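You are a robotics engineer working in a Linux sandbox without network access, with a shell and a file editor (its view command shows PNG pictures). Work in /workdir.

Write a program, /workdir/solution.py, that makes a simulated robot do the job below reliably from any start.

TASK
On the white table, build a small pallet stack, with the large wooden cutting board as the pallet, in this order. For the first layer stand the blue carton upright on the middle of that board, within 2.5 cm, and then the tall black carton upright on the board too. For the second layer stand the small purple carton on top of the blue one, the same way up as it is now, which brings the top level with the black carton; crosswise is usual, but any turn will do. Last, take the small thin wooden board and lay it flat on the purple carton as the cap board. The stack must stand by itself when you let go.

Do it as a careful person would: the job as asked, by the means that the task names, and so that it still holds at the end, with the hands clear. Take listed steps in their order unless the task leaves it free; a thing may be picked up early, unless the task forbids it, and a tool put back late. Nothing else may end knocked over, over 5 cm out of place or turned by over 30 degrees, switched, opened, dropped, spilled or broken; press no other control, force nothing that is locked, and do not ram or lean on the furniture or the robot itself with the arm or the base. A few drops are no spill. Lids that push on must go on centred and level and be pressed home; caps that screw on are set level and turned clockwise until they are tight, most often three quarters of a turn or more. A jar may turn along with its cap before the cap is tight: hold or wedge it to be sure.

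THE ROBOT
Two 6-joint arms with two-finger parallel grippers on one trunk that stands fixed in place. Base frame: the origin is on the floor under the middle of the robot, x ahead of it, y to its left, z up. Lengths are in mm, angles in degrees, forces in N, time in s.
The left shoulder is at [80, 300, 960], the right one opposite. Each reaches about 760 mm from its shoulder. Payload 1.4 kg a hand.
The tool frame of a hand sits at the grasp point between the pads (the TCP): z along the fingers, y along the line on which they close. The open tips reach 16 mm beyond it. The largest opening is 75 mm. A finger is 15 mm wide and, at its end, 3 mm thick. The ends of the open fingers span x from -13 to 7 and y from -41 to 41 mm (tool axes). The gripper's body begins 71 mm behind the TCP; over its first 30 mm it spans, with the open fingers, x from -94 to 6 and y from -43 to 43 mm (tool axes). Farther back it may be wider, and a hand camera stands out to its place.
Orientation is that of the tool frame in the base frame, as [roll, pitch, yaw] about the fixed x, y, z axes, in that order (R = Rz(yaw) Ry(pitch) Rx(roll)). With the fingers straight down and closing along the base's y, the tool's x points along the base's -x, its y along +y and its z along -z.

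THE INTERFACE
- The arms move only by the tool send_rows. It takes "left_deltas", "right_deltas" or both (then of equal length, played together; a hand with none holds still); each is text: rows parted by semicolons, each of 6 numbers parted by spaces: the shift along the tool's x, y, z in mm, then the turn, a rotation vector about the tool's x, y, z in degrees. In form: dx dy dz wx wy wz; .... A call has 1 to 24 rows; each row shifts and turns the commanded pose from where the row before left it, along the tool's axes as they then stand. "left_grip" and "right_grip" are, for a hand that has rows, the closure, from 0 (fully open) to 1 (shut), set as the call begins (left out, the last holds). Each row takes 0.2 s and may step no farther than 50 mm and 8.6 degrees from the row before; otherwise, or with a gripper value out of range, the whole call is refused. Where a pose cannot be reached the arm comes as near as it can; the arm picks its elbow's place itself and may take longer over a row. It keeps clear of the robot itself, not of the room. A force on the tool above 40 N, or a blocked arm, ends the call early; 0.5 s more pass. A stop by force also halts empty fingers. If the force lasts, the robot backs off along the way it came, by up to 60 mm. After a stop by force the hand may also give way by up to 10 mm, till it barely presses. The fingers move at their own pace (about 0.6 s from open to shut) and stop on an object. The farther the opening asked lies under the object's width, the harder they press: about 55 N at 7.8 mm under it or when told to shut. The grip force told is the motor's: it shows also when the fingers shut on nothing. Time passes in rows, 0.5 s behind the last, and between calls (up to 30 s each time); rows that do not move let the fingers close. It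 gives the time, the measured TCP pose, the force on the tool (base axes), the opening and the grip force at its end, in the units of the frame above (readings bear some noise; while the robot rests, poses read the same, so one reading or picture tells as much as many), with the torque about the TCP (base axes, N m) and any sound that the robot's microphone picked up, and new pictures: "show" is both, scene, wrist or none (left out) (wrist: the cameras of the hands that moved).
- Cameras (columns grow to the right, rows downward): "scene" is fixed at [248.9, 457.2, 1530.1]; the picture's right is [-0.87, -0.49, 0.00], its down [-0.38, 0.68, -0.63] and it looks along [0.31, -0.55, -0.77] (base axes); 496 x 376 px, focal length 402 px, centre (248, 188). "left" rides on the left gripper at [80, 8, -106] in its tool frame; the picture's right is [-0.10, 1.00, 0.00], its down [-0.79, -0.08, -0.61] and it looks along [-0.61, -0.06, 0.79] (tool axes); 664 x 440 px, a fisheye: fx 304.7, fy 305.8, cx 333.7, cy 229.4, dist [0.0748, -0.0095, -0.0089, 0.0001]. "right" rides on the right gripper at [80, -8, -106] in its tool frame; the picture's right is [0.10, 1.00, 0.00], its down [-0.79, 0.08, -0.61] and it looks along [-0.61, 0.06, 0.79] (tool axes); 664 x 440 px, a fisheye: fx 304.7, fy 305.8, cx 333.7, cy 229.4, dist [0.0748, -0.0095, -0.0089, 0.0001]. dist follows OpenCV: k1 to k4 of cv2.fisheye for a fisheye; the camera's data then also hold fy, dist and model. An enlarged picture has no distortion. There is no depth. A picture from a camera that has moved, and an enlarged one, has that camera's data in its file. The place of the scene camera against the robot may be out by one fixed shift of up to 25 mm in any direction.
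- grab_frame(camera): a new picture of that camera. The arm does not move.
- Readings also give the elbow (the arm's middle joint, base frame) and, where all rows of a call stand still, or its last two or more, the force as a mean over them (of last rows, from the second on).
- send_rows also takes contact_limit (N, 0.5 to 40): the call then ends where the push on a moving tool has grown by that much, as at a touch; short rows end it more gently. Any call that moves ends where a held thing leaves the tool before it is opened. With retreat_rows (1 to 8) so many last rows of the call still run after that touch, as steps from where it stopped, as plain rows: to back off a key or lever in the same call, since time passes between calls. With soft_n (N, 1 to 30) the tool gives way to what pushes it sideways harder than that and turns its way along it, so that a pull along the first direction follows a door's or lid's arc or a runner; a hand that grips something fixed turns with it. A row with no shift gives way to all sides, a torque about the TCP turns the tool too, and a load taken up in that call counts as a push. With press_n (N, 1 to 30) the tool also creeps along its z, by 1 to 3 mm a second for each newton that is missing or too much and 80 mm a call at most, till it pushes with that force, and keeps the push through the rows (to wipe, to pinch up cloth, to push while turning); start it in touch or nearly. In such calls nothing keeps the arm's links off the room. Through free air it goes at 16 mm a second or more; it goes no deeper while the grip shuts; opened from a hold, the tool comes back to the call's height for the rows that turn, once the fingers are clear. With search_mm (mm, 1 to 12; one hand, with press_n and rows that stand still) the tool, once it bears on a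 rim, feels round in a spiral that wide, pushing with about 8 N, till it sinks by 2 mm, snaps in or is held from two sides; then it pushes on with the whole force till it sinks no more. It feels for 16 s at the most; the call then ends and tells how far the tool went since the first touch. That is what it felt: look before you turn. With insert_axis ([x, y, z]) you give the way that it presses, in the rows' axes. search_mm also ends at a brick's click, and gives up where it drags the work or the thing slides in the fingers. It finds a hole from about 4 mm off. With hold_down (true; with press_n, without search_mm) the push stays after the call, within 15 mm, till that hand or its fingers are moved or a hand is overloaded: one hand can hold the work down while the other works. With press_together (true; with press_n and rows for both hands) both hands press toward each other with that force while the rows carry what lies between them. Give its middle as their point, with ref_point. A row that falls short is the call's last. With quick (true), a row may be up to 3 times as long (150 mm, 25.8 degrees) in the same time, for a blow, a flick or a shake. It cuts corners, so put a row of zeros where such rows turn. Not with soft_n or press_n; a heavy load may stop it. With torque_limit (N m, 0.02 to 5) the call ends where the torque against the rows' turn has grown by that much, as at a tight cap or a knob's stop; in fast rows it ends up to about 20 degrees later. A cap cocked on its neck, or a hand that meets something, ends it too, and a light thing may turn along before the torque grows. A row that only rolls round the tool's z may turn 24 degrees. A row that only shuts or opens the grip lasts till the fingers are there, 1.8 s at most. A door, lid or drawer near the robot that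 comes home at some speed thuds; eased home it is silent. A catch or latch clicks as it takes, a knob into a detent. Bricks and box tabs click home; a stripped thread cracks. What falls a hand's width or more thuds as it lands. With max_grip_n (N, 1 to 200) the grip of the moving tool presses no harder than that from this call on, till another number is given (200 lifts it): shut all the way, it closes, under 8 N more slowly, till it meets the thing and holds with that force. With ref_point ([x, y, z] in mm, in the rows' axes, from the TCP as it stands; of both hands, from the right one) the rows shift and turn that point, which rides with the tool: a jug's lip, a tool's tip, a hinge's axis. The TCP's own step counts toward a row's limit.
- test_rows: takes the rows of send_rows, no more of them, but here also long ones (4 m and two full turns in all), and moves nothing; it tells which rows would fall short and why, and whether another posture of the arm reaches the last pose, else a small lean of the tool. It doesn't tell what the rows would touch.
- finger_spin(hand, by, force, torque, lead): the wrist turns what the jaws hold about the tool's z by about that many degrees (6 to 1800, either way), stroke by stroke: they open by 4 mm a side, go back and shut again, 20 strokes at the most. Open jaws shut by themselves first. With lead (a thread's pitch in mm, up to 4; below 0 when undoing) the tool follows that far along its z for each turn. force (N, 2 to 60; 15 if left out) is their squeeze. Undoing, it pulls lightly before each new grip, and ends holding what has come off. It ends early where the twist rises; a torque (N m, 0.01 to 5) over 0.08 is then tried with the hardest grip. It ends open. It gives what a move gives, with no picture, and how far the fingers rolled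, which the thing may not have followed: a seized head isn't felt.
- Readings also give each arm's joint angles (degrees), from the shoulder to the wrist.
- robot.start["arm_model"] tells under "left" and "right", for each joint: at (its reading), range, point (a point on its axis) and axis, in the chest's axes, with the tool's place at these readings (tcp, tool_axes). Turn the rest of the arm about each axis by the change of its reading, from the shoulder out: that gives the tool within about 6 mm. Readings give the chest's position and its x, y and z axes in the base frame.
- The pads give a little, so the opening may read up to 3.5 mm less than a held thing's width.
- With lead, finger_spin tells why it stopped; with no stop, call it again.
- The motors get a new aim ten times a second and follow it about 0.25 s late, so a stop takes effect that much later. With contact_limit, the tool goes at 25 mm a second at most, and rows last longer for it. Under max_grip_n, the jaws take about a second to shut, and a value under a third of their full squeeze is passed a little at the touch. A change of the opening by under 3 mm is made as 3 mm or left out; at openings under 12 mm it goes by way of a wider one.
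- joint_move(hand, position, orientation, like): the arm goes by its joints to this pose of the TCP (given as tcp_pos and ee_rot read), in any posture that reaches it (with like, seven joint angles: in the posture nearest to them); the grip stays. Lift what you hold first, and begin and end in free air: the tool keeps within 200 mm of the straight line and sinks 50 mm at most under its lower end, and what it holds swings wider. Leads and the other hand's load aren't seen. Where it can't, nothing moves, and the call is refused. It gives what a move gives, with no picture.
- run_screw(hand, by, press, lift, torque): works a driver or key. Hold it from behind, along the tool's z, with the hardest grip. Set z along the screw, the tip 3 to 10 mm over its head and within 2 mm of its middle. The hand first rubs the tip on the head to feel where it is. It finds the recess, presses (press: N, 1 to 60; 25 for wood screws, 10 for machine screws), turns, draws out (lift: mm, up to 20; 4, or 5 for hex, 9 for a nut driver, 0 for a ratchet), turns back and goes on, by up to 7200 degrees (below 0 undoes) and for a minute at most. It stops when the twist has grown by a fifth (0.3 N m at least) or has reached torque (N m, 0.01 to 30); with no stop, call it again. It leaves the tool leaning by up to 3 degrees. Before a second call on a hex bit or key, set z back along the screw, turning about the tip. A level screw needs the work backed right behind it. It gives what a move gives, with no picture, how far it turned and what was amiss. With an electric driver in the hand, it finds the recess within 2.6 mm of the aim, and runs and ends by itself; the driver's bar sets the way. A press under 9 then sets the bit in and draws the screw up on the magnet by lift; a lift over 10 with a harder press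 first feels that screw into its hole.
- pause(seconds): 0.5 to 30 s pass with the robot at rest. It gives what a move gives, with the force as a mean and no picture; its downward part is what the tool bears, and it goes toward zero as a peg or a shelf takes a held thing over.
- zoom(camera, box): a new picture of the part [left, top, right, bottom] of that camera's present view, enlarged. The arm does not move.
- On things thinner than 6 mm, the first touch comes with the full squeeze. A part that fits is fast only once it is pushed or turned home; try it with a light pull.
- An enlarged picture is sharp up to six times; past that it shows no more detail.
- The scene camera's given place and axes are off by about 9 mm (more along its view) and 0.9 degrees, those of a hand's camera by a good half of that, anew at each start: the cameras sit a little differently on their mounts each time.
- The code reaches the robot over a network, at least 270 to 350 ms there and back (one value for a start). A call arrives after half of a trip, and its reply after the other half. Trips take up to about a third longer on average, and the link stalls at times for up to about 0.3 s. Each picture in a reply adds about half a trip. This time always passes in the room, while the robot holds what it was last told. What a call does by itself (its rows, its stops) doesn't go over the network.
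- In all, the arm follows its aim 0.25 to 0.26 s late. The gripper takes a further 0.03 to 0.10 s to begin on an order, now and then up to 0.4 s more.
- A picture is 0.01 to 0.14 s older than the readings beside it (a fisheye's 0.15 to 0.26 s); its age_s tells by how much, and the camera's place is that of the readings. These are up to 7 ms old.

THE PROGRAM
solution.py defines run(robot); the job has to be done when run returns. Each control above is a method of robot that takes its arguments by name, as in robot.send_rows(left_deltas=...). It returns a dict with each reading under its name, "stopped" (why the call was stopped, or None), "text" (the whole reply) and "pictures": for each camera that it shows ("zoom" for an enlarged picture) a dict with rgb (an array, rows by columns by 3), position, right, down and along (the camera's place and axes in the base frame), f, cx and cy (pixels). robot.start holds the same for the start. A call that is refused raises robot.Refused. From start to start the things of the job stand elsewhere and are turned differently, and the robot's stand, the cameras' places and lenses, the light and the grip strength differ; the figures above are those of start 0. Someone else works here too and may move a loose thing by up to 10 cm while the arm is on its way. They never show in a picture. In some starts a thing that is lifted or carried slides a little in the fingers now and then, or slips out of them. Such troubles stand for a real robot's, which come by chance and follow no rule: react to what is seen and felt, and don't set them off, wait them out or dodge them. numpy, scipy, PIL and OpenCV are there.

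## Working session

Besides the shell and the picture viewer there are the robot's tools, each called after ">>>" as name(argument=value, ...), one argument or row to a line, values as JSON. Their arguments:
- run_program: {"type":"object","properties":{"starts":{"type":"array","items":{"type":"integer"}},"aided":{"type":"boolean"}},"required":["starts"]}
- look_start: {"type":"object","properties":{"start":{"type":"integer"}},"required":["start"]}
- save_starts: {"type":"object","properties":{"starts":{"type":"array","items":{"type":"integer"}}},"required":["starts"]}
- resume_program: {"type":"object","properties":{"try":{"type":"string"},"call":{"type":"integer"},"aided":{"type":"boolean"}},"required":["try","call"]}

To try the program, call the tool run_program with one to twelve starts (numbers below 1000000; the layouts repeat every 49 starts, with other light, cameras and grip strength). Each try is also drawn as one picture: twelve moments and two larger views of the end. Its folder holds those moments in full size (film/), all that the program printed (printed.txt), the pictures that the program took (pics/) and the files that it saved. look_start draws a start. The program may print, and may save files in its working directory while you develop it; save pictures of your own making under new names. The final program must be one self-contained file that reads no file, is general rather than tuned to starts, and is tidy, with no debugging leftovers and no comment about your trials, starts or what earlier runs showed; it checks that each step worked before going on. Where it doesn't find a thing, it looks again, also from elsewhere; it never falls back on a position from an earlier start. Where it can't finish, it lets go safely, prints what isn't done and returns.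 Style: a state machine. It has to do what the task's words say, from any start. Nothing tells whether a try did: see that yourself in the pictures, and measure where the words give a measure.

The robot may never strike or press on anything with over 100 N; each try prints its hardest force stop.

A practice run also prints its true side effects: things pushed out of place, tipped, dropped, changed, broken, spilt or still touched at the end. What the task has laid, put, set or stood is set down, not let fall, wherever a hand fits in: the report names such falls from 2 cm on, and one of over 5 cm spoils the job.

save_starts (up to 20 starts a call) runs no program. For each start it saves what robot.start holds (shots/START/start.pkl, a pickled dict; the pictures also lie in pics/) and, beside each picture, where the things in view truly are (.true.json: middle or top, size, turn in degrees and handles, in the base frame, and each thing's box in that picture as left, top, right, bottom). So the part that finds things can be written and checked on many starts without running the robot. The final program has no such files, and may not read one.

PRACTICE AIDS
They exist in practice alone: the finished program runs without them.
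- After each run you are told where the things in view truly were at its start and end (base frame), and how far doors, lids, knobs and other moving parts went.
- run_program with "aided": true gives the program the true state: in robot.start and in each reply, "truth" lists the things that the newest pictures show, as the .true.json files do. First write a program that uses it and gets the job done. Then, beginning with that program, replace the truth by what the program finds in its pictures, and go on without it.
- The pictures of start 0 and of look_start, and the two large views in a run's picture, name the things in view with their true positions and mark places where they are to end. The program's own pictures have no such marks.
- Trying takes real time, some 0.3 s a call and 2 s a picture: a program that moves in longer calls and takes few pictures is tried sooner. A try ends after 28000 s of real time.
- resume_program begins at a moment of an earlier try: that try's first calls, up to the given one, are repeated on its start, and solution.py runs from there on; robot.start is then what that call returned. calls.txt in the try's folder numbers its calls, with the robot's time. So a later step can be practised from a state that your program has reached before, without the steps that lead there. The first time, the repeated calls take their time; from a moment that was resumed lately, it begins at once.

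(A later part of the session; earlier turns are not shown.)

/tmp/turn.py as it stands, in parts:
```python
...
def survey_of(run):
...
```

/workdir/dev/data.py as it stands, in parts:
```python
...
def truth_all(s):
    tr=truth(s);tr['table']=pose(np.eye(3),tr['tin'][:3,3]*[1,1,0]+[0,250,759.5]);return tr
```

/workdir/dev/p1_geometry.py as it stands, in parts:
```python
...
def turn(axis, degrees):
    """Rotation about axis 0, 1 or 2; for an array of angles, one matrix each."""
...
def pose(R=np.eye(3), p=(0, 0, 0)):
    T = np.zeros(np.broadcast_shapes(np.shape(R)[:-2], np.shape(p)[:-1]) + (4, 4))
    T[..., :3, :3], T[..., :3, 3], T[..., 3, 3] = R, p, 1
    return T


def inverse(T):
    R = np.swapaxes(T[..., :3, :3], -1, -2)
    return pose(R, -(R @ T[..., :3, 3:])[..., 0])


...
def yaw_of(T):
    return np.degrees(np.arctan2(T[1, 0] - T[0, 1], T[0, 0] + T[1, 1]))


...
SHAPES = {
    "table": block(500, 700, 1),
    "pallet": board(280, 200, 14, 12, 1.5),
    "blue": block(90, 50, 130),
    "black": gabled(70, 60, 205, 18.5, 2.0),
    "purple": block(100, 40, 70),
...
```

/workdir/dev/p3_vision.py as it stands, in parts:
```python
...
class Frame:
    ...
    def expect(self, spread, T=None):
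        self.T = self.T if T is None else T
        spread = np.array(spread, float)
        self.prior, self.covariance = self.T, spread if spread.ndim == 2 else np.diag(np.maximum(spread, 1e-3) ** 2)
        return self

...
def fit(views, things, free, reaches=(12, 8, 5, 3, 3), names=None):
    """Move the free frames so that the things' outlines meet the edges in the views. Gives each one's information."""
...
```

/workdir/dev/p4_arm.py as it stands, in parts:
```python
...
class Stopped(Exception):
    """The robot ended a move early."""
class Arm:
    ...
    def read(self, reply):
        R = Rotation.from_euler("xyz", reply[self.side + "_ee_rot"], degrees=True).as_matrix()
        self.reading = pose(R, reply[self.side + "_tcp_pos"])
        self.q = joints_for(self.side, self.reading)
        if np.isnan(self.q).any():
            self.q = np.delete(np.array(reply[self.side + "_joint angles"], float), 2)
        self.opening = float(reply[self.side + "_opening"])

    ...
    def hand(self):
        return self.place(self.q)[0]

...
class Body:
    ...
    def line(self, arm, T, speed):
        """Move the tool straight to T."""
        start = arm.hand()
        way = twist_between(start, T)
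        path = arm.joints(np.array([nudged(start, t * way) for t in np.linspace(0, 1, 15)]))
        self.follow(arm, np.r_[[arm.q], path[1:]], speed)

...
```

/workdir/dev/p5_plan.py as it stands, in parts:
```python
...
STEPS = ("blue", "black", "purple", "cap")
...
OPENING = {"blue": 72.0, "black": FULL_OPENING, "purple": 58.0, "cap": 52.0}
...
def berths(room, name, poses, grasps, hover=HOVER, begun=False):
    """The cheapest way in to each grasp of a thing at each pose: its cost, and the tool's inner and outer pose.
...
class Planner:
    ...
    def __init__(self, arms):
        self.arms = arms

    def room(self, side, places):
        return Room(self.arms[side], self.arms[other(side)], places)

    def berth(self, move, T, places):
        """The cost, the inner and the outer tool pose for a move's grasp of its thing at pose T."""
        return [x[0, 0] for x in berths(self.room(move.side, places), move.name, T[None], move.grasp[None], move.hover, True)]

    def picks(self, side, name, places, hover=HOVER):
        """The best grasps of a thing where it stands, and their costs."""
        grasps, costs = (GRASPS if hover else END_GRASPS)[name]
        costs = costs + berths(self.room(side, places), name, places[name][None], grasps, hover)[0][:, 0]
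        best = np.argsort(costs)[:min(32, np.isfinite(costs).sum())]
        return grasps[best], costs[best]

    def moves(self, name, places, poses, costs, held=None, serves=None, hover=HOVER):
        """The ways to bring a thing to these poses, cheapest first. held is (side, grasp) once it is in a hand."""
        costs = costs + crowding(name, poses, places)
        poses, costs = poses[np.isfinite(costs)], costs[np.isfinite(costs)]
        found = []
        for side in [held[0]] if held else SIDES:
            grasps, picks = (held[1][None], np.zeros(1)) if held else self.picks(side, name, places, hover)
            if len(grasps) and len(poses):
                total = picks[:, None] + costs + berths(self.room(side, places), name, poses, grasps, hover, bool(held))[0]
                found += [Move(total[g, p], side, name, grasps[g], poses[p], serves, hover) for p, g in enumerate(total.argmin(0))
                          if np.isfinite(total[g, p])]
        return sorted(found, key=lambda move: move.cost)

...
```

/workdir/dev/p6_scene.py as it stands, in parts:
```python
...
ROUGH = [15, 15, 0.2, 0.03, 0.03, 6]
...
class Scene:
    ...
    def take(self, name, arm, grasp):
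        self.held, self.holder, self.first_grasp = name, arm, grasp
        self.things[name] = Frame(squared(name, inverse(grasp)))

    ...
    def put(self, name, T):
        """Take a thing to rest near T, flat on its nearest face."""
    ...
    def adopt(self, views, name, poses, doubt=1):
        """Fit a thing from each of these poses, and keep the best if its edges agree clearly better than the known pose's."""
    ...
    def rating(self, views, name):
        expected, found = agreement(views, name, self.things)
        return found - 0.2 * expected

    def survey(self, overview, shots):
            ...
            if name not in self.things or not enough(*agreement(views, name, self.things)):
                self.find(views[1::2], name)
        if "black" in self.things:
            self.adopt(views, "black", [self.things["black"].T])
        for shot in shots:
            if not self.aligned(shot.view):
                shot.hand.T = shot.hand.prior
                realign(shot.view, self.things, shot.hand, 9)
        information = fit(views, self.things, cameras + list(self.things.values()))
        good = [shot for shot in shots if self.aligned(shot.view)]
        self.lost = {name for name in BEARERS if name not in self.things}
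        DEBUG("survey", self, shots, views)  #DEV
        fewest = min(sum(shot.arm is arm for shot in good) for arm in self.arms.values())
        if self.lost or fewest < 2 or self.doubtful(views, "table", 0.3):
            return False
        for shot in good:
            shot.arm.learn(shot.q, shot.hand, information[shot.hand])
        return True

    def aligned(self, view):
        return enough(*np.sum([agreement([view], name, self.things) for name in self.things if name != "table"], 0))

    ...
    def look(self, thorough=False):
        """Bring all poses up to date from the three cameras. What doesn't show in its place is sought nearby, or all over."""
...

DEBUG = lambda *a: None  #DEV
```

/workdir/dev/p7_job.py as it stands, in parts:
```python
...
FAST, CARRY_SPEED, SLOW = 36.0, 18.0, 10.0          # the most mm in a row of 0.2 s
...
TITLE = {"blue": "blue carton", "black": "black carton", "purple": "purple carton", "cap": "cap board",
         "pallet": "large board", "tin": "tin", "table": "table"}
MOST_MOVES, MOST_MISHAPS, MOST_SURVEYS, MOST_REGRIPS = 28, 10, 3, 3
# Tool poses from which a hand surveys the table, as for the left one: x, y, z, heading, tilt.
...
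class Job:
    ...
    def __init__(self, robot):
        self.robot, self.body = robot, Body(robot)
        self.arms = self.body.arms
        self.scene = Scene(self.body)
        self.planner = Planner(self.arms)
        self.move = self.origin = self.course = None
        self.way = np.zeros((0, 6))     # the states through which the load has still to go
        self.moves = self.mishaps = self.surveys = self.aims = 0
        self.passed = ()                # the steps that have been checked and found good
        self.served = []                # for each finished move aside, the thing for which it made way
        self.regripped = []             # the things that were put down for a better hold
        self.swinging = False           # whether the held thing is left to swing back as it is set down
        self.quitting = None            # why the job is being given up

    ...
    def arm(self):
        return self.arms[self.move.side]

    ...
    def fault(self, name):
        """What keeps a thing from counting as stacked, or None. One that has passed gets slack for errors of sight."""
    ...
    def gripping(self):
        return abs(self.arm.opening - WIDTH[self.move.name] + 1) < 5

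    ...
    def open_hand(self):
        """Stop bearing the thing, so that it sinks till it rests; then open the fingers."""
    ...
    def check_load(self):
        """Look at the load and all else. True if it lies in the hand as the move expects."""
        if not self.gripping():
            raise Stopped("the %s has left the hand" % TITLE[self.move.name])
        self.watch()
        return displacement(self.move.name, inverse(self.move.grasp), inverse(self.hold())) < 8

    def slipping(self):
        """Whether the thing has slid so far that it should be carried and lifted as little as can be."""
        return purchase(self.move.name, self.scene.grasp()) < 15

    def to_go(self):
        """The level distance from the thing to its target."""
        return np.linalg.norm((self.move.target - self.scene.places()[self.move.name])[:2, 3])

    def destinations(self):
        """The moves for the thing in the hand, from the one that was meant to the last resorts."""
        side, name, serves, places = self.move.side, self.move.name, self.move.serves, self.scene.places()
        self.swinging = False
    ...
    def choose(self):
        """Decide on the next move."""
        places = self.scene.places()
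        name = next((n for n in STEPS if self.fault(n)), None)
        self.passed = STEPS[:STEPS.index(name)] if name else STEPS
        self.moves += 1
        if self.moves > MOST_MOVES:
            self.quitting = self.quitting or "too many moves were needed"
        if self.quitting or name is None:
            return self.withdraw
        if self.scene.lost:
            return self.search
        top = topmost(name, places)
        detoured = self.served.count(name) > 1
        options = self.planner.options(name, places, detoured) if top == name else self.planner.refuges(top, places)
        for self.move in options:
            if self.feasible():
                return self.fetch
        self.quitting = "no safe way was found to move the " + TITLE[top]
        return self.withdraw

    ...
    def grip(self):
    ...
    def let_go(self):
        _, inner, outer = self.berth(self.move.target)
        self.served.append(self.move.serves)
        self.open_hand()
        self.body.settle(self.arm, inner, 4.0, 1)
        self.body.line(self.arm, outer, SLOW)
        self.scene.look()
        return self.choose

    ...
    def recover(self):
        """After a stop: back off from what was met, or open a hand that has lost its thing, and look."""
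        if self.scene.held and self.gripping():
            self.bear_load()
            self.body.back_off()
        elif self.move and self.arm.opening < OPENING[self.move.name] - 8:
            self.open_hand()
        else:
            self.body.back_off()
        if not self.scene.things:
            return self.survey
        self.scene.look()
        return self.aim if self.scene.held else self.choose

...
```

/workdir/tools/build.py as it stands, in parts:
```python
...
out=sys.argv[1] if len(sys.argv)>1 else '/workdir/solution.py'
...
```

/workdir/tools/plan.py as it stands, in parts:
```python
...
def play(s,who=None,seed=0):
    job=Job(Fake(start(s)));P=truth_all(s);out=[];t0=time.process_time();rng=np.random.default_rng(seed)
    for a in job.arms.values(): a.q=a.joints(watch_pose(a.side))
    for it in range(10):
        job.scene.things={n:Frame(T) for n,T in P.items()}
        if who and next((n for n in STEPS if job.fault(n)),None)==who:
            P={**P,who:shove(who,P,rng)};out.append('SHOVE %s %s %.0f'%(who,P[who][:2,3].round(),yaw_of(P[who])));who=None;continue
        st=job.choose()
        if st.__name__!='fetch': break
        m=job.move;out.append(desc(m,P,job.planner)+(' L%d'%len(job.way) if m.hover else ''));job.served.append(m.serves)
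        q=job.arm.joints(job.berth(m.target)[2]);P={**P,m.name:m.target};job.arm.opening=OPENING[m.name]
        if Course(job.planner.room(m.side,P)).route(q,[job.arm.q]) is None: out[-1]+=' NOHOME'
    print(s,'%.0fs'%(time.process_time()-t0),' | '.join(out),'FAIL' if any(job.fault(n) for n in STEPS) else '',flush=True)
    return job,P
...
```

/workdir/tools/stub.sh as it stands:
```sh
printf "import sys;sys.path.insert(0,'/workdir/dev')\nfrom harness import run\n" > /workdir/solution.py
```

View /workdir/view/a.png

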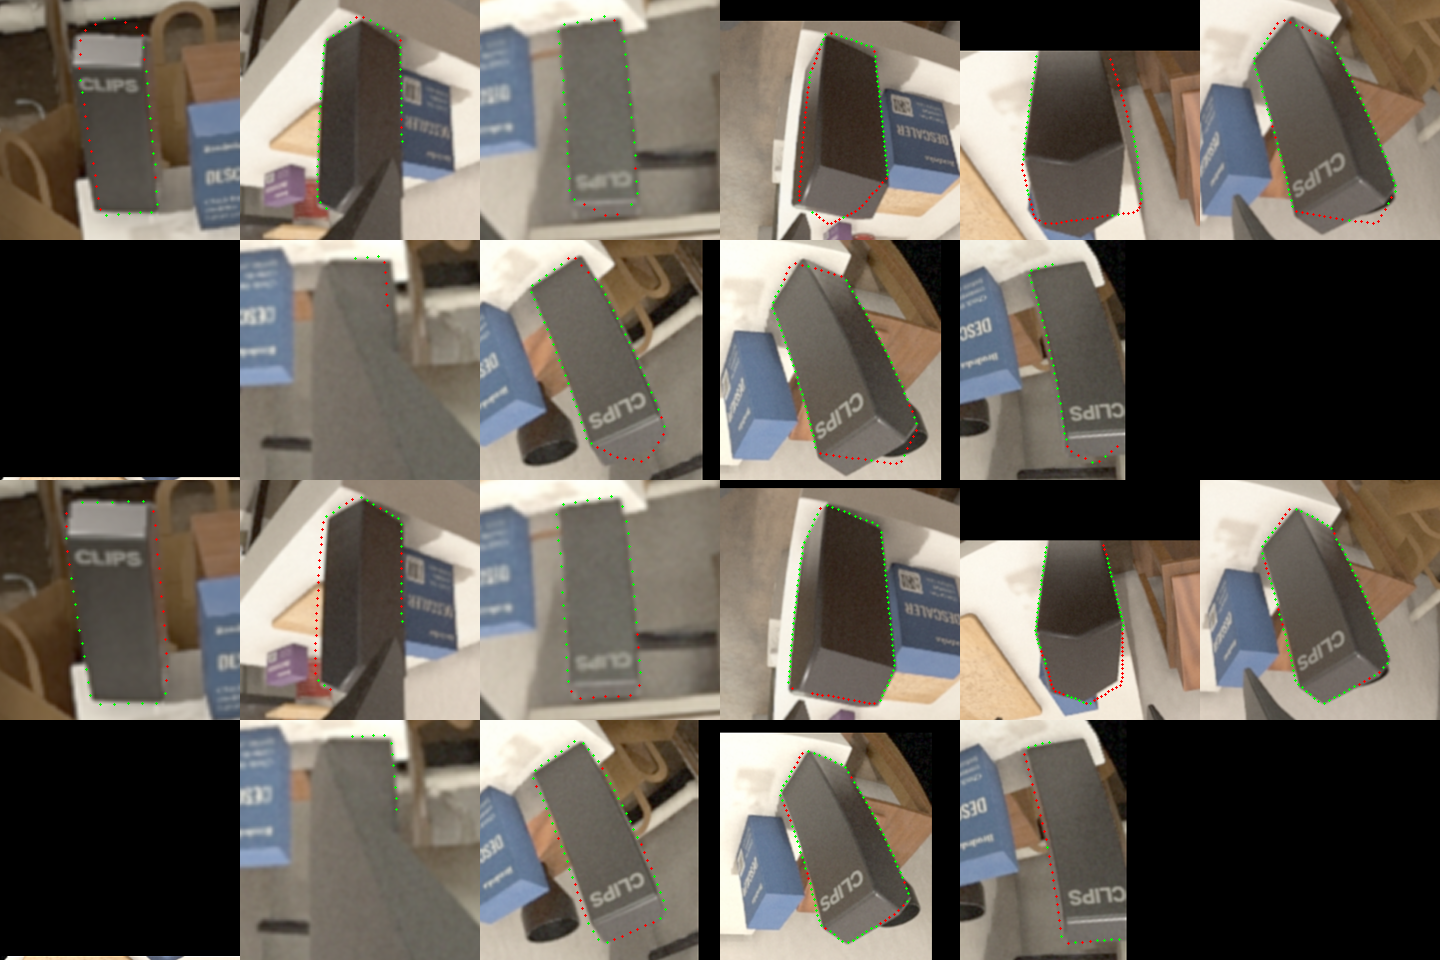

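```bash
cd /workdir && python3 - <<'E'
p='dev/p6_scene.py';s=open(p).read()
s=s.replace('''        information = fit(views, self.things, cameras + list(self.things.values()))
        good =''','''        information = self.fit_all(views, cameras)
        good =''')
s=s.replace('''    def aligned(self, view):''','''    def fit_all(self, views, cameras):
        """Fit the cameras and all things together. The black carton is nearly square, and cameras that were fitted
        to one turn of it favour that turn, so both turns get a fit of their own."""
        frames, black = cameras + list(self.things.values()), self.things.get("black")
        start, results = [frame.T for frame in frames], []
        for angle in (0, 90) if black else (0,):
            for frame, T in zip(frames, start):
                frame.T = T
            if black:
                black.expect(ROUGH, black.T @ pose(turn(2, angle)))
            information = fit(views, self.things, frames)
            results.append((sum(self.rating(views, name) for name in self.things), information, [frame.T for frame in frames]))
            TURN(self, results[-1][0], self.rating(views, "black"))  #DEV
        _, information, poses = max(results, key=lambda result: result[0])
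        for frame, T in zip(frames, poses):
            frame.T = T
        return information

    def aligned(self, view):''')
s=s.replace('DEBUG = lambda','DEBUG = TURN = lambda')
open(p,'w').write(s)
E
cat > /tmp/turn3.py <<'E'
import sys;sys.path.insert(0,'/tmp')
from turn import *
for run in sys.argv[1:]:
    tr=truth_all(int(run.split('start')[1]))['black'];out=[]
    p6_scene.TURN=lambda sc,a,b: out.append(((yaw_of(sc.things['black'].T)-yaw_of(tr)+90)%180-90,a,b))
    try: sc,views,shots=survey_of(run)
    except Exception as e: print(run,'ERR',repr(e));continue
    if len(out)<2: print(run,'none');continue
    good,bad=sorted(out,key=lambda o:abs(o[0]))
    print(run,'first' if good is out[0] else 'SECOND','yaw err %.0f/%.0f'%(good[0],bad[0]),'margin all %.0f black %.0f of %.0f'%(good[1]-bad[1],good[2]-bad[2],good[2]),flush=True)
E
rm -rf /tmp/sv/028*; R=$(ls -d runs/01[2-9]*/log.pkl runs/02*/log.pkl | cut -d/ -f2); echo $R | wc -w
(OMP_NUM_THREADS=1 python3 /tmp/turn3.py 029_start6868 029_start6865 $(echo "$R" | awk 'NR%2==0') > /tmp/t3a.txt 2>&1 &); (OMP_NUM_THREADS=1 python3 /tmp/turn3.py $(echo "$R" | awk 'NR%2==1') > /tmp/t3b.txt 2>&1 &); sleep 540; cat /tmp/t3a.txt /tmp/t3b.txt
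```

```text
68
029_start6868 SECOND yaw err 0/-82 margin all 77 black 87 of 312
029_start6865 SECOND yaw err -0/-84 margin all 195 black 127 of 344
012_start10 first yaw err -1/-84 margin all 140 black 125 of 320
012_start18 first yaw err -1/-90 margin all 120 black 121 of 349
012_start2 first yaw err -0/-83 margin all 134 black 147 of 318
012_start29 first yaw err 2/-85 margin all 172 black 151 of 337
012_start9 first yaw err -2/-84 margin all 195 black 193 of 424
013_start16 first yaw err 0/-76 margin all 101 black 90 of 321
013_start19 first yaw err 2/-89 margin all 211 black 220 of 280
013_start30 first yaw err 1/-78 margin all 143 black 145 of 340
014_start11 first yaw err 1/88 margin all 180 black 143 of 267
014_start14 first yaw err 0/84 margin all 150 black 147 of 283
014_start24 first yaw err 1/-85 margin all 140 black 122 of 348
014_start3 first yaw err 0/-90 margin all 128 black 129 of 282
014_start4 first yaw err -1/-85 margin all 175 black 176 of 331
014_start8 first yaw err -1/-86 margin all 134 black 99 of 319
015_start17 first yaw err 0/-82 margin all 107 black 116 of 287
015_start24 first yaw err 1/-85 margin all 143 black 125 of 344
015_start26 first yaw err 0/81 margin all 197 black 182 of 399
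015_start28 first yaw err 1/90 margin all 148 black 132 of 300
015_start37 first yaw err 3/83 margin all 210 black 190 of 421
015_start8 first yaw err -1/-86 margin all 150 black 123 of 328
018_start13 first yaw err -1/-89 margin all 203 black 211 of 324
018_start21 first yaw err -1/-90 margin all 217 black 210 of 354
018_start33 first yaw err -0/-85 margin all 184 black 160 of 391
018_start35 first yaw err -0/-82 margin all 211 black 186 of 412
018_start37 first yaw err 3/84 margin all 204 black 190 of 415
018_start7 first yaw err 0/-82 margin all 195 black 224 of 330
022_start1019 first yaw err -1/84 margin all 184 black 184 of 316
026_start4937 first yaw err 1/-81 margin all 195 black 197 of 387
012_start1 first yaw err 2/89 margin all 121 black 128 of 272
012_start16 first yaw err 0/-77 margin all 93 black 85 of 321
012_start19 first yaw err 2/-86 margin all 171 black 166 of 278
012_start20 first yaw err -1/-89 margin all 242 black 220 of 367
012_start39 first yaw err 0/81 margin all 153 black 153 of 309
013_start1 first yaw err 2/90 margin all 112 black 107 of 270
013_start18 SECOND yaw err -1/-90 margin all 130 black 104 of 347
013_start28 first yaw err 1/90 margin all 148 black 109 of 300
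014_start1 first yaw err 2/90 margin all 122 black 108 of 270
014_start12 first yaw err 1/83 margin all 151 black 145 of 305
014_start22 first yaw err 0/-81 margin all 106 black 92 of 238
014_start28 first yaw err 1/89 margin all 166 black 133 of 303
014_start37 first yaw err 2/83 margin all 205 black 187 of 419
014_start6 first yaw err -2/77 margin all 139 black 145 of 316
015_start15 first yaw err 0/83 margin all 209 black 214 of 397
015_start23 SECOND yaw err -0/-84 margin all 183 black 193 of 336
015_start25 first yaw err 1/-87 margin all 188 black 199 of 359
015_start27 first yaw err -0/-84 margin all 199 black 203 of 321
015_start31 first yaw err 1/79 margin all 201 black 201 of 406
015_start4 first yaw err -0/-88 margin all 178 black 181 of 332
018_start0 first yaw err 1/87 margin all 153 black 163 of 339
018_start17 first yaw err 1/-82 margin all 120 black 121 of 293
018_start32 first yaw err 2/-79 margin all 83 black 77 of 245
018_start34 first yaw err 0/-80 margin all 67 black 76 of 232
018_start36 first yaw err -1/-83 margin all 199 black 185 of 330
018_start5 first yaw err 0/-84 margin all 136 black 114 of 341
022_start1012 first yaw err 1/-77 margin all 93 black 74 of 230
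026_start4908 first yaw err -1/-85 margin all 136 black 127 of 329
028_start4908 first yaw err -1/-85 margin all 145 black 128 of 327
028_start4937 first yaw err 2/83 margin all 169 black 158 of 387
028_start5884 first yaw err -0/88 margin all 177 black 187 of 334
```

```bash
cd /workdir && cat /tmp/t3a.txt /tmp/t3b.txt | tail -n +1 | awk '{print $8}' | sort -n | head -3; cat /tmp/t3a.txt /tmp/t3b.txt | wc -l; python3 - <<'E'
p='dev/p6_scene.py';s=open(p).read()
s=s.replace('''            TURN(self, results[-1][0], self.rating(views, "black"))  #DEV\n''','').replace('DEBUG = TURN = lambda','DEBUG = lambda')
open(p,'w').write(s)
p='dev/p7_job.py';s=open(p).read()
s=s.replace('''        if not self.gripping():
            raise Stopped("the fingers have missed the " + TITLE[name])
        self.scene.take(name, self.arm, self.move.grasp if name == "cap" else inverse(self.origin) @ self.arm.hand())
        return self.lift if self.move.hover else self.drag
''','''        if not self.gripping():
            return self.back_out
        self.scene.take(name, self.arm, self.move.grasp if name == "cap" else inverse(self.origin) @ self.arm.hand())
        return self.lift if self.move.hover else self.drag

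    def back_out(self):
        """The fingers haven't met the sides that they should: open them, leave the way they came, and look again."""
        name, outer = self.move.name, self.berth(self.origin)[2]
        print("The fingers have missed the %s." % TITLE[name])
        if abs(self.arm.opening - 2 * SHAPES[name].half[0] + 1) < 4:        # its other sides: it stands crosswise
            self.scene.put(name, self.origin @ pose(turn(2, 90)))
        self.body.grip(self.arm, OPENING[name])
        self.body.line(self.arm, outer, SLOW)
        self.scene.look()
        return self.choose
''')
s=s.replace("self.arm.opening < OPENING[self.move.name] - 8:","self.arm.opening < OPENING[self.move.name] - 3:")
s=s.replace('''        """Decide on the next move."""''','''        """Decide on the next move. Where there seems to be none, look again, and then allow tighter ones."""''')
s=s.replace('''        detoured = self.served.count(name) > 1
''','''        detoured, self.planner.bold = self.served.count(name) > 1, self.dead_ends > 1
''')
s=s.replace('''        self.quitting = "no safe way was found to move the " + TITLE[top]
''','''        self.dead_ends += 1
        if self.dead_ends >= MOST_DEAD_ENDS:
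            self.quitting = "no safe way was found to move the " + TITLE[top]
''')
s=s.replace("MOST_MOVES, MOST_MISHAPS, MOST_SURVEYS, MOST_REGRIPS = 28, 10, 3, 3","MOST_MOVES, MOST_MISHAPS, MOST_SURVEYS, MOST_REGRIPS, MOST_DEAD_ENDS = 32, 10, 3, 3, 4")
s=s.replace("self.moves = self.mishaps = self.surveys = self.aims = 0","self.moves = self.mishaps = self.surveys = self.aims = self.dead_ends = 0")
s=s.replace('''        self.served.append(self.move.serves)
        self.open_hand()''','''        self.served.append(self.move.serves)
        self.dead_ends = 0
        self.open_hand()''')
open(p,'w').write(s)
p='dev/p5_plan.py';s=open(p).read()
s=s.replace('''        self.arms = arms

    def room(self''','''        self.arms = arms
        self.bold = False               # whether a move may be planned as near to the limits as one that has begun

    def room(self''')
s=s.replace("places[name][None], grasps, hover)[0][:, 0]","places[name][None], grasps, hover, self.bold)[0][:, 0]")
s=s.replace('''                total = picks[:, None] + costs + berths(self.room(side, places), name, poses, grasps, hover, bool(held))[0]
''','''                total = berths(self.room(side, places), name, poses, grasps, hover, self.bold or bool(held))[0]
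                total += picks[:, None] + costs
''')
open(p,'w').write(s)
p='tools/plan.py';s=open(p).read()
s=s.replace("for it in range(10):","for it in range(16):")
s=s.replace("        if st.__name__!='fetch': break\n","        if st.__name__!='fetch':\n            if job.quitting or not job.dead_ends or not any(job.fault(n) for n in STEPS): break\n            out.append('DEAD');job.dead_ends=3;continue\n        job.dead_ends=0\n")
open(p,'w').write(s)
E
grep -h '!!' runs/*/trace.txt | grep -v 'cap moved' | awk '{print}' | python3 -c "
import sys,re,numpy as np
for l in sys.stdin:
    m=re.findall(r'\[ *([-\d. ]+)\]',l)
    a,b=[np.array(x.split(),float) for x in m[1:3]]
    if np.linalg.norm(a-b)>25 and abs(a[2]-b[2])<3: print(l.strip())
" | head -40
```

```text
67
77
83
65
!! [28] purple moved [ 495. -343.  795.] -> [ 493. -286.  795.] yaw -176->-178 tilt 0
!! [124] purple moved [ 423. -334.  795.] -> [ 479. -342.  795.] yaw 119->120 tilt 0
!! [125] purple moved [ 479. -342.  795.] -> [ 509. -346.  795.] yaw 120->121 tilt 0
!! [200] purple moved [ 452. -314.  795.] -> [ 415. -269.  795.] yaw 127->127 tilt 0
!! [201] purple moved [ 415. -269.  795.] -> [ 394. -243.  795.] yaw 127->126 tilt 0
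```

```bash
cd /workdir && A=""; B=""; for i in $(seq 0 39); do w=$(echo blue black purple | cut -d' ' -f$((i%3+1))); v=$(echo purple blue black | cut -d' ' -f$((i%3+1))); A="$A $i:$w:$((i+100))"; B="$B $i:$v:$((i+200))"; done; OMP_NUM_THREADS=1 python3 tools/plan.py $A > /tmp/pa.txt 2>&1 & OMP_NUM_THREADS=1 python3 tools/plan.py $B > /tmp/pb.txt 2>&1; wait; grep -c . /tmp/pa.txt /tmp/pb.txt; grep -E 'DEAD|FAIL|Error' /tmp/pa.txt /tmp/pb.txt
```

```text
Still running in the background as job /tmp/bash_jobs.1000/6646a9e8f457 (pid 12474).
```

```bash
sleep 500; grep -c . /tmp/pa.txt /tmp/pb.txt; grep -E 'DEAD|FAIL|Error' /tmp/pa.txt /tmp/pb.txt
```

```text
/tmp/pa.txt:35
/tmp/pb.txt:35
/tmp/pb.txt:3 49s *bla l 1.0/1.0 t20 b0 d54 L16 | blu l 0.9/7.7 t70 b0 d26 L43 | bla l 0.9/0.9 t60 b0 d54 L19 | SHOVE purple [ 580. -228.] -103 | DEAD FAIL
/tmp/pb.txt:9 16s blu l 1.1/1.0 t70 b0 d42 L41 | bla l 0.9/1.0 t60 b0 d54 L26 | SHOVE purple [ 560. -262.] -142 | DEAD FAIL
```

```bash
cd /workdir && sleep 120; grep -c . /tmp/pa.txt /tmp/pb.txt; grep -E 'DEAD|FAIL|Error' /tmp/pa.txt /tmp/pb.txt; sh tools/stub.sh; cat >> solution.py <<'E'
import p6_scene
from p6_scene import *
S=p6_scene.Scene;keep=S.survey;adopt=S.adopt
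def survey(s,*a):
    ok=keep(s,*a);f=s.things['black'];f.T=f.T@pose(turn(2,90));s.forced=True;return ok
def ad(s,views,name,*a):
    return False if name=='black' and getattr(s,'forced',False) else adopt(s,views,name,*a)
put=S.put
def p(s,name,T):
    if name=='black': s.forced=False
    put(s,name,T)
S.survey=survey;S.adopt=ad;S.put=p
E
```

```text
/tmp/pa.txt:35
/tmp/pb.txt:35
/tmp/pb.txt:3 49s *bla l 1.0/1.0 t20 b0 d54 L16 | blu l 0.9/7.7 t70 b0 d26 L43 | bla l 0.9/0.9 t60 b0 d54 L19 | SHOVE purple [ 580. -228.] -103 | DEAD FAIL
/tmp/pb.txt:9 16s blu l 1.1/1.0 t70 b0 d42 L41 | bla l 0.9/1.0 t60 b0 d54 L26 | SHOVE purple [ 560. -262.] -142 | DEAD FAIL
```

>>> run_program(
  starts=[6868,6862,6893,6899],
  aided=true,
)

```text
start 6868: the program ran to its end; ended at 449 s after 162 calls; force stops 0; side effects: stored pack tipped; stored pack on the floor; picture: runs/031_start6868/film.png
truly, at the start (base frame, mm): descaler box middle [536.0, 148.0, 825.0], turned 0.0 degrees; clip box middle [424.0, 194.0, 862.0], turned -14.0 degrees; cream charger box middle [531.0, -315.0, 795.0], turned -105.0 degrees; sandwich board middle [620.0, -370.0, 885.0], turned 0.0 degrees; caddy tin middle [620.0, -370.0, 820.0], turned 0.0 degrees; wooden board middle [584.0, -75.0, 767.0], turned 178.0 degrees; menu wedge middle [700.0, 410.0, 665.0], turned -90.0 degrees
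truly, at the end (base frame, mm): descaler box middle [536.0, 148.0, 825.0], turned 0.0 degrees; fruit board top [584.0, -75.0, 774.0], turned 178.0 degrees; clip box middle [262.0, 499.0, 30.0], turned 105.0 degrees; cream charger box middle [531.0, -315.0, 795.0], turned -105.0 degrees; sandwich board middle [620.0, -370.0, 885.0], turned 0.0 degrees; caddy tin middle [620.0, -370.0, 820.0], turned 0.0 degrees
truly, parts that move: bean-to-cup steam wand turns from 0 (shut) to 50 (open) degrees: -0 at the start, -0 to -0 on the way, -0 at the end
The fingers have missed the black carton.
Not done: a thing is no longer to be found. The blue carton is not in place on the large board. The black carton was not found. The purple carton is not in place on the blue carton. The cap board is not in place on the purple carton.

start 6862: the program ran to its end; ended at 739 s after 299 calls; force stops 0; side effects: stored pack tipped; stored pack on the floor; picture: runs/031_start6862/film.png
truly, at the start (base frame, mm): descaler box middle [694.0, 198.0, 825.0], turned 0.0 degrees; fruit board top [639.0, -38.0, 774.0], turned 96.0 degrees; clip box middle [452.0, 248.0, 862.0], turned -16.0 degrees; cream charger box middle [462.0, -302.0, 795.0], turned 8.0 degrees; sandwich board middle [620.0, -320.0, 885.0], turned 0.0 degrees; caddy tin middle [620.0, -320.0, 820.0], turned 0.0 degrees; wooden board middle [639.0, -38.0, 767.0], turned 96.0 degrees
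truly, at the end (base frame, mm): descaler box middle [637.0, -40.0, 839.0], turned 4.0 degrees; fruit board top [639.0, -38.0, 774.0], turned 96.0 degrees; clip box middle [392.0, 554.0, 35.0], turned 132.0 degrees; cream charger box middle [462.0, -302.0, 795.0], turned 8.0 degrees; sandwich board middle [620.0, -320.0, 885.0], turned 0.0 degrees; caddy tin middle [620.0, -320.0, 820.0], turned 0.0 degrees
truly, parts that move: bean-to-cup steam wand turns from 0 (shut) to 50 (open) degrees: -0 at the start, -0 to -0 on the way, -0 at the end
The fingers have missed the black carton.
Not done: a thing is no longer to be found. The black carton was not found. The purple carton is not in place on the blue carton. The cap board is not in place on the purple carton.

start 6893: the program ran to its end; ended at 539 s after 192 calls; force stops 0; side effects: stored pack tipped; picture: runs/031_start6893/film.png
truly, at the start (base frame, mm): descaler box middle [707.0, 60.0, 825.0], turned 0.0 degrees; fruit board top [484.0, -35.0, 774.0], turned -16.0 degrees; clip box middle [522.0, 170.0, 862.0], turned -154.0 degrees; cream charger box middle [442.0, -334.0, 795.0], turned 142.0 degrees; sandwich board middle [620.0, -320.0, 885.0], turned 0.0 degrees; caddy tin middle [620.0, -320.0, 820.0], turned 0.0 degrees; wooden board middle [484.0, -35.0, 767.0], turned -16.0 degrees; menu wedge middle [700.0, 460.0, 665.0], turned -90.0 degrees
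truly, at the end (base frame, mm): descaler box middle [480.0, -36.0, 839.0], turned -17.0 degrees; fruit board top [484.0, -35.0, 774.0], turned -16.0 degrees; clip box middle [622.0, 57.0, 801.0], turned 164.0 degrees; cream charger box middle [442.0, -334.0, 795.0], turned 142.0 degrees; sandwich board middle [620.0, -320.0, 885.0], turned 0.0 degrees; caddy tin middle [620.0, -320.0, 820.0], turned 0.0 degrees
truly, parts that move: bean-to-cup steam wand turns from 0 (shut) to 50 (open) degrees: -0 at the start, -0 to -0 on the way, -0 at the end
The fingers have missed the black carton.
Not done: a thing is no longer to be found. The black carton was not found. The purple carton is not in place on the blue carton. The cap board is not in place on the purple carton.

start 6899: the program ran to its end; ended at 1044 s after 499 calls; force stops 0; side effects: none; picture: runs/031_start6899/film.png
truly, at the start (base frame, mm): descaler box middle [674.0, 247.0, 825.0], turned 0.0 degrees; fruit board top [430.0, -39.0, 774.0], turned -11.0 degrees; clip box middle [411.0, 142.0, 862.0], turned 78.0 degrees; cream charger box middle [360.0, -219.0, 795.0], turned 149.0 degrees; sandwich board middle [570.0, -270.0, 885.0], turned 0.0 degrees; caddy tin middle [570.0, -270.0, 820.0], turned 0.0 degrees; wooden board middle [430.0, -39.0, 767.0], turned -11.0 degrees; menu wedge middle [650.0, 510.0, 665.0], turned -90.0 degrees
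truly, at the end (base frame, mm): descaler box middle [427.0, -39.0, 839.0], turned -12.0 degrees; fruit board top [430.0, -39.0, 774.0], turned -11.0 degrees; clip box middle [518.0, -107.0, 876.0], turned 80.0 degrees; cream charger box middle [427.0, -39.0, 938.0], turned -145.0 degrees; sandwich board middle [425.0, -39.0, 978.0], turned 54.0 degrees; bean-to-cup steam wand middle [258.0, -790.0, 1106.0], turned to -0.0 degrees (shut 0.0, open 50.0); caddy tin middle [570.0, -270.0, 820.0], turned 0.0 degrees
truly, parts that move: bean-to-cup steam wand turns from 0 (shut) to 50 (open) degrees: -0 at the start, -0 to -0 on the way, -0 at the end
The fingers have missed the black carton.
Interrupted: stopped in row 5 (right hand): the held thing left the tool; the commanded pose is now the measured one
The stack is built.
```

```bash
cd /workdir; grep -c . /tmp/pa.txt /tmp/pb.txt; grep -E 'DEAD|FAIL|Error' /tmp/pa.txt /tmp/pb.txt; ls runs | tail -8; for s in 6868 6862 6893 6899; do echo == $s; grep -B14 -A22 -m1 '^back_out' runs/031_start$s/trace.txt | cut -c1-170; done
```

```text
/tmp/pa.txt:40
/tmp/pb.txt:40
/tmp/pa.txt:35 1881s *bla l 0.9/0.9 t60 b0 d54 L12 | *blu l 1.0/1.0 t40 b0 d42 L24 | *blu l 0.9/0.9 t10 b0 d42 L9 | *blu l 0.9/0.9 t10 b0 d42 L37 | *blu l 0.9/0.9 t10 b0 d42 L1 | *blu l 0.9/0.9 t10 b0 d42 L1 | *blu l 0.9/0.9 t10 b0 d42 L1 | *blu l 0.9/0.9 t10 b0 d42 L1 | *blu l 0.9/0.9 t10 b0 d42 L1 | *blu l 0.9/0.9 t10 b0 d42 L1 | *blu l 0.9/0.9 t10 b0 d42 L1 | *blu l 0.9/0.9 t10 b0 d42 L1 | *blu l 0.9/0.9 t10 b0 d42 L1 | *blu l 0.9/0.9 t10 b0 d42 L1 | *blu l 0.9/0.9 t10 b0 d42 L1 | *blu l 0.9/0.9 t10 b0 d42 L1 FAIL
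/tmp/pb.txt:3 49s *bla l 1.0/1.0 t20 b0 d54 L16 | blu l 0.9/7.7 t70 b0 d26 L43 | bla l 0.9/0.9 t60 b0 d54 L19 | SHOVE purple [ 580. -228.] -103 | DEAD FAIL
/tmp/pb.txt:9 16s blu l 1.1/1.0 t70 b0 d42 L41 | bla l 0.9/1.0 t60 b0 d54 L26 | SHOVE purple [ 560. -262.] -142 | DEAD FAIL
/tmp/pb.txt:35 1872s *bla l 0.9/0.9 t60 b0 d54 L12 | *blu l 1.0/1.0 t40 b0 d42 L24 | *blu l 0.9/0.9 t10 b0 d42 L9 | *blu l 0.9/0.9 t10 b0 d42 L37 | *blu l 0.9/0.9 t10 b0 d42 L1 | *blu l 0.9/0.9 t10 b0 d42 L1 | *blu l 0.9/0.9 t10 b0 d42 L1 | *blu l 0.9/0.9 t10 b0 d42 L1 | *blu l 0.9/0.9 t10 b0 d42 L1 | *blu l 0.9/0.9 t10 b0 d42 L1 | *blu l 0.9/0.9 t10 b0 d42 L1 | *blu l 0.9/0.9 t10 b0 d42 L1 | *blu l 0.9/0.9 t10 b0 d42 L1 | *blu l 0.9/0.9 t10 b0 d42 L1 | *blu l 0.9/0.9 t10 b0 d42 L1 | *blu l 0.9/0.9 t10 b0 d42 L1 FAIL
029_start6887
029_start6893
029_start6897
029_start6899
031_start6862
031_start6868
031_start6893
031_start6899
== 6868
  [29] *bla 38/52+28/47+24/41(-2,4,1,89)  
  [32] *bla 39/52+36/49+27/41(-3,5,1,89)  
  [35] *bla 41/52+32/53+19/31(-3,6,1,90)  
  [39] *bla 41/52+72/90+4/4(-3,5,1,88)  
  [42] *bla 41/53+42/92+1/5(-3,4,1,86)  
  [46] *bla 42/53+38/97+6/10(-3,5,1,86)  
enter t=120 cpu=31 
  !! [49] black moved [424. 194. 862.] -> [426. 200. 864.] yaw -14->-14 tilt 3
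  !! [51] black moved [426. 202. 865.] -> [476. 405. 363.] yaw -14->2 tilt 138
  !! [52] black moved [476. 405. 363.] -> [262. 499.  30.] yaw 2->105 tilt 90
SOUND heard: thud, thud
  [53] *bla 3/42+11/62+0/12(159,-300,833,-34)  {'black'}
grip t=133 cpu=33 
gripped t=145 cpu=33 open 0.5 force [ 2.3  2.3 -0.8] grip 0.0
back_out t=145 cpu=33 
  [60] *bla 3/52+6/97+0/17(158,-299,833,-34)  {'black'}
choose t=152 cpu=35 
search t=152 cpu=35 
  [63] *bla 6/51+13/91+0/7(157,-300,833,-34)  {'black'}
  [67] *bla 4/51+5/58+3/25(156,-300,833,-34)  {'black'}
  [70] *bla 4/51+5/55+3/31(155,-300,833,-34)  {'black'}
  [73] *bla 4/51+4/51+3/40(155,-300,833,-34)  {'black'}
  [77] *bla 4/51+1/38+3/41(155,-300,833,-34)  {'black'}
  [80] *bla 0/79+1/38+3/41(155,-300,833,-34) *tin 4/13+11/21+3/4(-0,-1,-0,0)  {'black'}
  [83] *bla 1/90+1/38+3/41(155,-300,833,-34)  {'black'}
  [86] *bla 0/95+2/38+3/41(155,-300,833,-34)  {'black'}
  [89] *bla 7/93+1/38+3/41(155,-300,833,-34)  {'black'}
  [92] *bla 5/97+0/38+3/41(155,-300,833,-34)  {'black'}
  [95] *bla 4/97+0/38+3/41(155,-299,833,-34)  {'black'}
  [98] *bla 5/96+1/38+3/41(155,-299,833,-34)  {'black'}
  [101] *bla 7/86+1/38+3/41(155,-299,833,-34)  {'black'}
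  [104] *bla 7/85+0/38+3/41(156,-299,833,-34)  {'black'}
  [107] *bla 4/89+1/38+3/39(156,-298,833,-34) *tin 7/14+10/21+3/4(-0,-1,0,0)  {'black'}
  [110] *bla 0/90+1/38+1/35(156,-298,833,-34)  {'black'}
  [113] *bla 3/94+1/38+0/32(156,-297,833,-34)  {'black'}
  [116] *bla 4/96+1/38+0/29(155,-298,833,-34)  {'black'}
  [120] *bla 1/89+0/37+2/29(155,-298,833,-34)  {'black'}
== 6862
  [147] *bla 34/62+34/75+5/36(-4,1,1,-87)  
  [150] *bla 35/62+35/78+5/36(-5,2,2,-87)  
  [153] *bla 35/62+46/85+5/36(-5,2,2,-87)  
  [156] *bla 35/62+70/89+5/36(-5,2,2,-88)  
  [159] *bla 34/62+35/98+5/36(-5,2,2,-88)  
  [163] *bla 34/62+41/104+6/36(-5,2,2,-88)  
enter t=393 cpu=152 
  !! [166] black moved [452. 248. 862.] -> [457. 249. 863.] yaw -16->-6 tilt 0
  !! [168] black moved [457. 250. 863.] -> [462. 292. 866.] yaw -6->-6 tilt 23
  !! [169] black moved [462. 292. 866.] -> [392. 554.  35.] yaw -6->132 tilt 90
SOUND heard: thud
  [170] *bla 0/51+4/60+0/15(55,-304,829,-56)  {'black'}
grip t=408 cpu=154 
gripped t=418 cpu=155 open 0.0 force [-1.1 -1.5  0.8] grip 41.6
back_out t=418 cpu=155 
  [177] *bla 0/62+15/100+0/36(56,-304,829,-56)  {'black'}
choose t=428 cpu=157 
search t=428 cpu=157 
  [180] *bla 0/63+3/88+0/36(56,-304,829,-56)  {'black'}
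  [183] *bla 0/63+3/92+0/36(56,-304,829,-56)  {'black'}
  [186] *bla 0/63+2/76+0/36(56,-304,829,-56)  {'black'}
  [189] *bla 0/63+2/76+0/36(56,-304,829,-56)  {'black'}
  [192] *bla 0/63+1/69+0/36(56,-304,829,-56)  {'black'}
  [195] *bla 0/63+4/62+0/36(56,-304,829,-56)  {'black'}
  [198] *bla 0/63+3/57+0/36(56,-304,829,-56)  {'black'}
  [201] *bla 0/63+3/52+0/36(56,-304,829,-56)  {'black'}
  [204] *bla 0/63+3/47+0/36(56,-304,829,-55)  {'black'}
  [207] *bla 0/63+5/45+0/36(57,-304,829,-55)  {'black'}
  [210] *bla 0/63+3/43+0/36(57,-304,829,-55)  {'black'}
  [214] *bla 0/63+4/35+0/36(57,-304,829,-55)  {'black'}
  [217] *bla 2/91+6/35+0/20(57,-304,829,-55)  {'black'}
  [220] *bla 2/95+4/35+0/4(57,-303,829,-56)  {'black'}
  [223] *bla 1/91+4/35+0/0(57,-303,829,-56)  {'black'}
  [226] *bla 1/91+5/35+0/0(57,-303,829,-55)  {'black'}
  [229] *bla 2/94+5/35+0/9(57,-304,829,-55)  {'black'}
  [232] *bla 0/96+4/35+0/15(57,-303,829,-56)  {'black'}
  [235] *bla 1/95+5/35+0/20(57,-303,829,-56)  {'black'}
== 6893
  [112] *bla 6/85+17/19+21/38(1,11,0,-86)  
  [116] *bla 13/46+16/18+17/38(0,8,0,-85)  
  [119] *bla 20/70+16/18+17/38(1,7,0,-85)  
  [122] *bla 27/90+16/18+16/38(1,7,0,-85)  
  [126] *bla 31/114+15/17+17/38(1,7,0,-85)  
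enter t=292 cpu=92 
  !! [128] black moved [522. 170. 862.] -> [524. 165. 864.] yaw -154->-154 tilt 3
  !! [130] black moved [525. 163. 864.] -> [597.  45. 803.] yaw -154->-167 tilt 84
  !! [131] black moved [597.  45. 803.] -> [602.  47. 803.] yaw -167->-170 tilt 84
  !! [132] black moved [602.  47. 803.] -> [605.  48. 802.] yaw -170->-172 tilt 84
  [132] *bla 6/99+1/12+0/20(-82,130,61,-68)  {'black'}
grip t=306 cpu=96 
  !! [133] black moved [605.  48. 802.] -> [615.  53. 802.] yaw -172->176 tilt 84
gripped t=319 cpu=96 open 0.9 force [2.1 0.3 1.3] grip 0.1
back_out t=319 cpu=96 
  [138] *bla 0/115+1/16+1/38(-96,123,62,-49)  {'black'}
choose t=326 cpu=99 
search t=326 cpu=99 
  [141] *bla 4/103+0/16+0/38(-96,122,62,-46)  {'black'}
  [145] *bla 0/43+0/17+0/38(-97,122,62,-44)  {'black'}
  [148] *bla 3/79+0/17+2/38(-97,122,62,-44)  {'black'}
  [151] *bla 1/84+0/17+1/38(-97,122,62,-44)  {'black'}
  [154] *bla 0/62+0/17+1/38(-96,122,62,-44)  {'black'}
  [157] *bla 2/91+0/17+1/38(-97,122,62,-44)  {'black'}
  [160] *bla 1/77+0/17+1/38(-96,123,62,-44)  {'black'}
  [163] *bla 0/60+0/17+1/36(-96,123,62,-44)  {'black'}
  [166] *bla 0/51+0/18+1/35(-96,123,62,-44)  {'black'}
  [169] *bla 0/44+0/18+1/36(-96,123,62,-44)  {'black'}
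  [172] *bla 3/60+1/19+1/38(-97,123,62,-44)  {'black'}
  [175] *bla 7/71+1/19+0/38(-97,123,62,-44)  {'black'}
  [180] *bla 0/44+0/18+1/38(-97,123,62,-44) *tin 0/2+4/12+3/4(0,-1,1,0)  {'black'}
  [183] *bla 1/44+2/57+1/38(-97,123,62,-44)  {'black'}
  [186] *bla 0/44+0/76+1/38(-97,123,62,-44)  {'black'}
  [189] *bla 1/44+1/55+1/28(-97,123,62,-44)  {'black'}
choose t=536 cpu=223 
withdraw t=536 cpu=223 
  [192] *bla 1/44+0/25+1/38(-96,124,62,-44)  {'black'}
== 6899
released t=241 cpu=94 open 72.2 force [ 1.  -0.3  1. ] grip 0.1
  [88] *bla 43/60+0/14+13/25(-11,-3,1,89)  
choose t=248 cpu=94 
fetch t=248 cpu=102 black left cost 13.1 serves None tilt 20 at [ 0.   0.  48.5] target [347.2  26.5 876.5]
  [91] *bla 28/57+2/23+14/25(-10,-3,1,89)  
  [94] *bla 19/50+5/30+13/25(-10,-2,1,89)  
  [97] *bla 7/31+6/30+8/18(-10,-2,1,90)  
  [100] *bla 24/59+5/30+7/12(-9,-1,1,90)  
  [103] *bla 43/86+2/30+1/6(-11,2,1,89)  
  [107] *bla 45/100+1/30+0/8(-12,3,1,89)  
enter t=298 cpu=126 
  [112] *bla 57/88+1/17+0/0(-9,4,1,89)  
grip t=310 cpu=127 
gripped t=317 cpu=127 open 68.8 force [-0.4 -0.7  0. ] grip 14.9
back_out t=317 cpu=127 
  [119]   
choose t=325 cpu=127 
fetch t=325 cpu=145 black left cost 13.7 serves None tilt 20 at [ 0.   0.  48.5] target [347.2  26.2 876.4]
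  [122] *bla 34/85+16/29+1/5(-2,2,1,0)  
  [125]   
  [128]   
  [131]   
  [134]   
  [137]   
  [140]   
  [144]   
enter t=382 cpu=155 
  [149]   
grip t=392 cpu=155 
gripped t=397 cpu=155 open 58.9 force [-0.6  0.6  1.3] grip 14.6
lift t=397 cpu=155 
  [155] *BLA 82/113+4/15+0/0(-2,-4,-9,1) grasp [ 0.   0.1 64.8] lean 1.0/1 z 866 
set_down t=402 cpu=157 black left cost 13.7 serves None tilt 20 at [ 0.   0.  48.5] target [413.5 132.1 862.5]
  [158] *tin 3/17+17/27+6/8(1,-1,0,0) *BLA 71/107+4/19+0/0(-2,-4,-23,1) grasp [ 0.4 -0.1 78.6] lean 1.1/0 z 856 
  [161] *BLA 87/114+5/22+1/2(-2,-4,-8,1) grasp [-0.1  0.1 64.2] lean 0.7/0 z 875 
  [165] *tin 0/17+17/27+6/8(1,-1,0,0) BLA 77/105+9/17+0/0(-2,-4,-1,1) grasp [ 0.2 -0.  56.8] lean 0.8/0 z 867 
let_go t=420 cpu=162 open 58.9 force [-0.7  0.1 -1.7] grip 14.5
```

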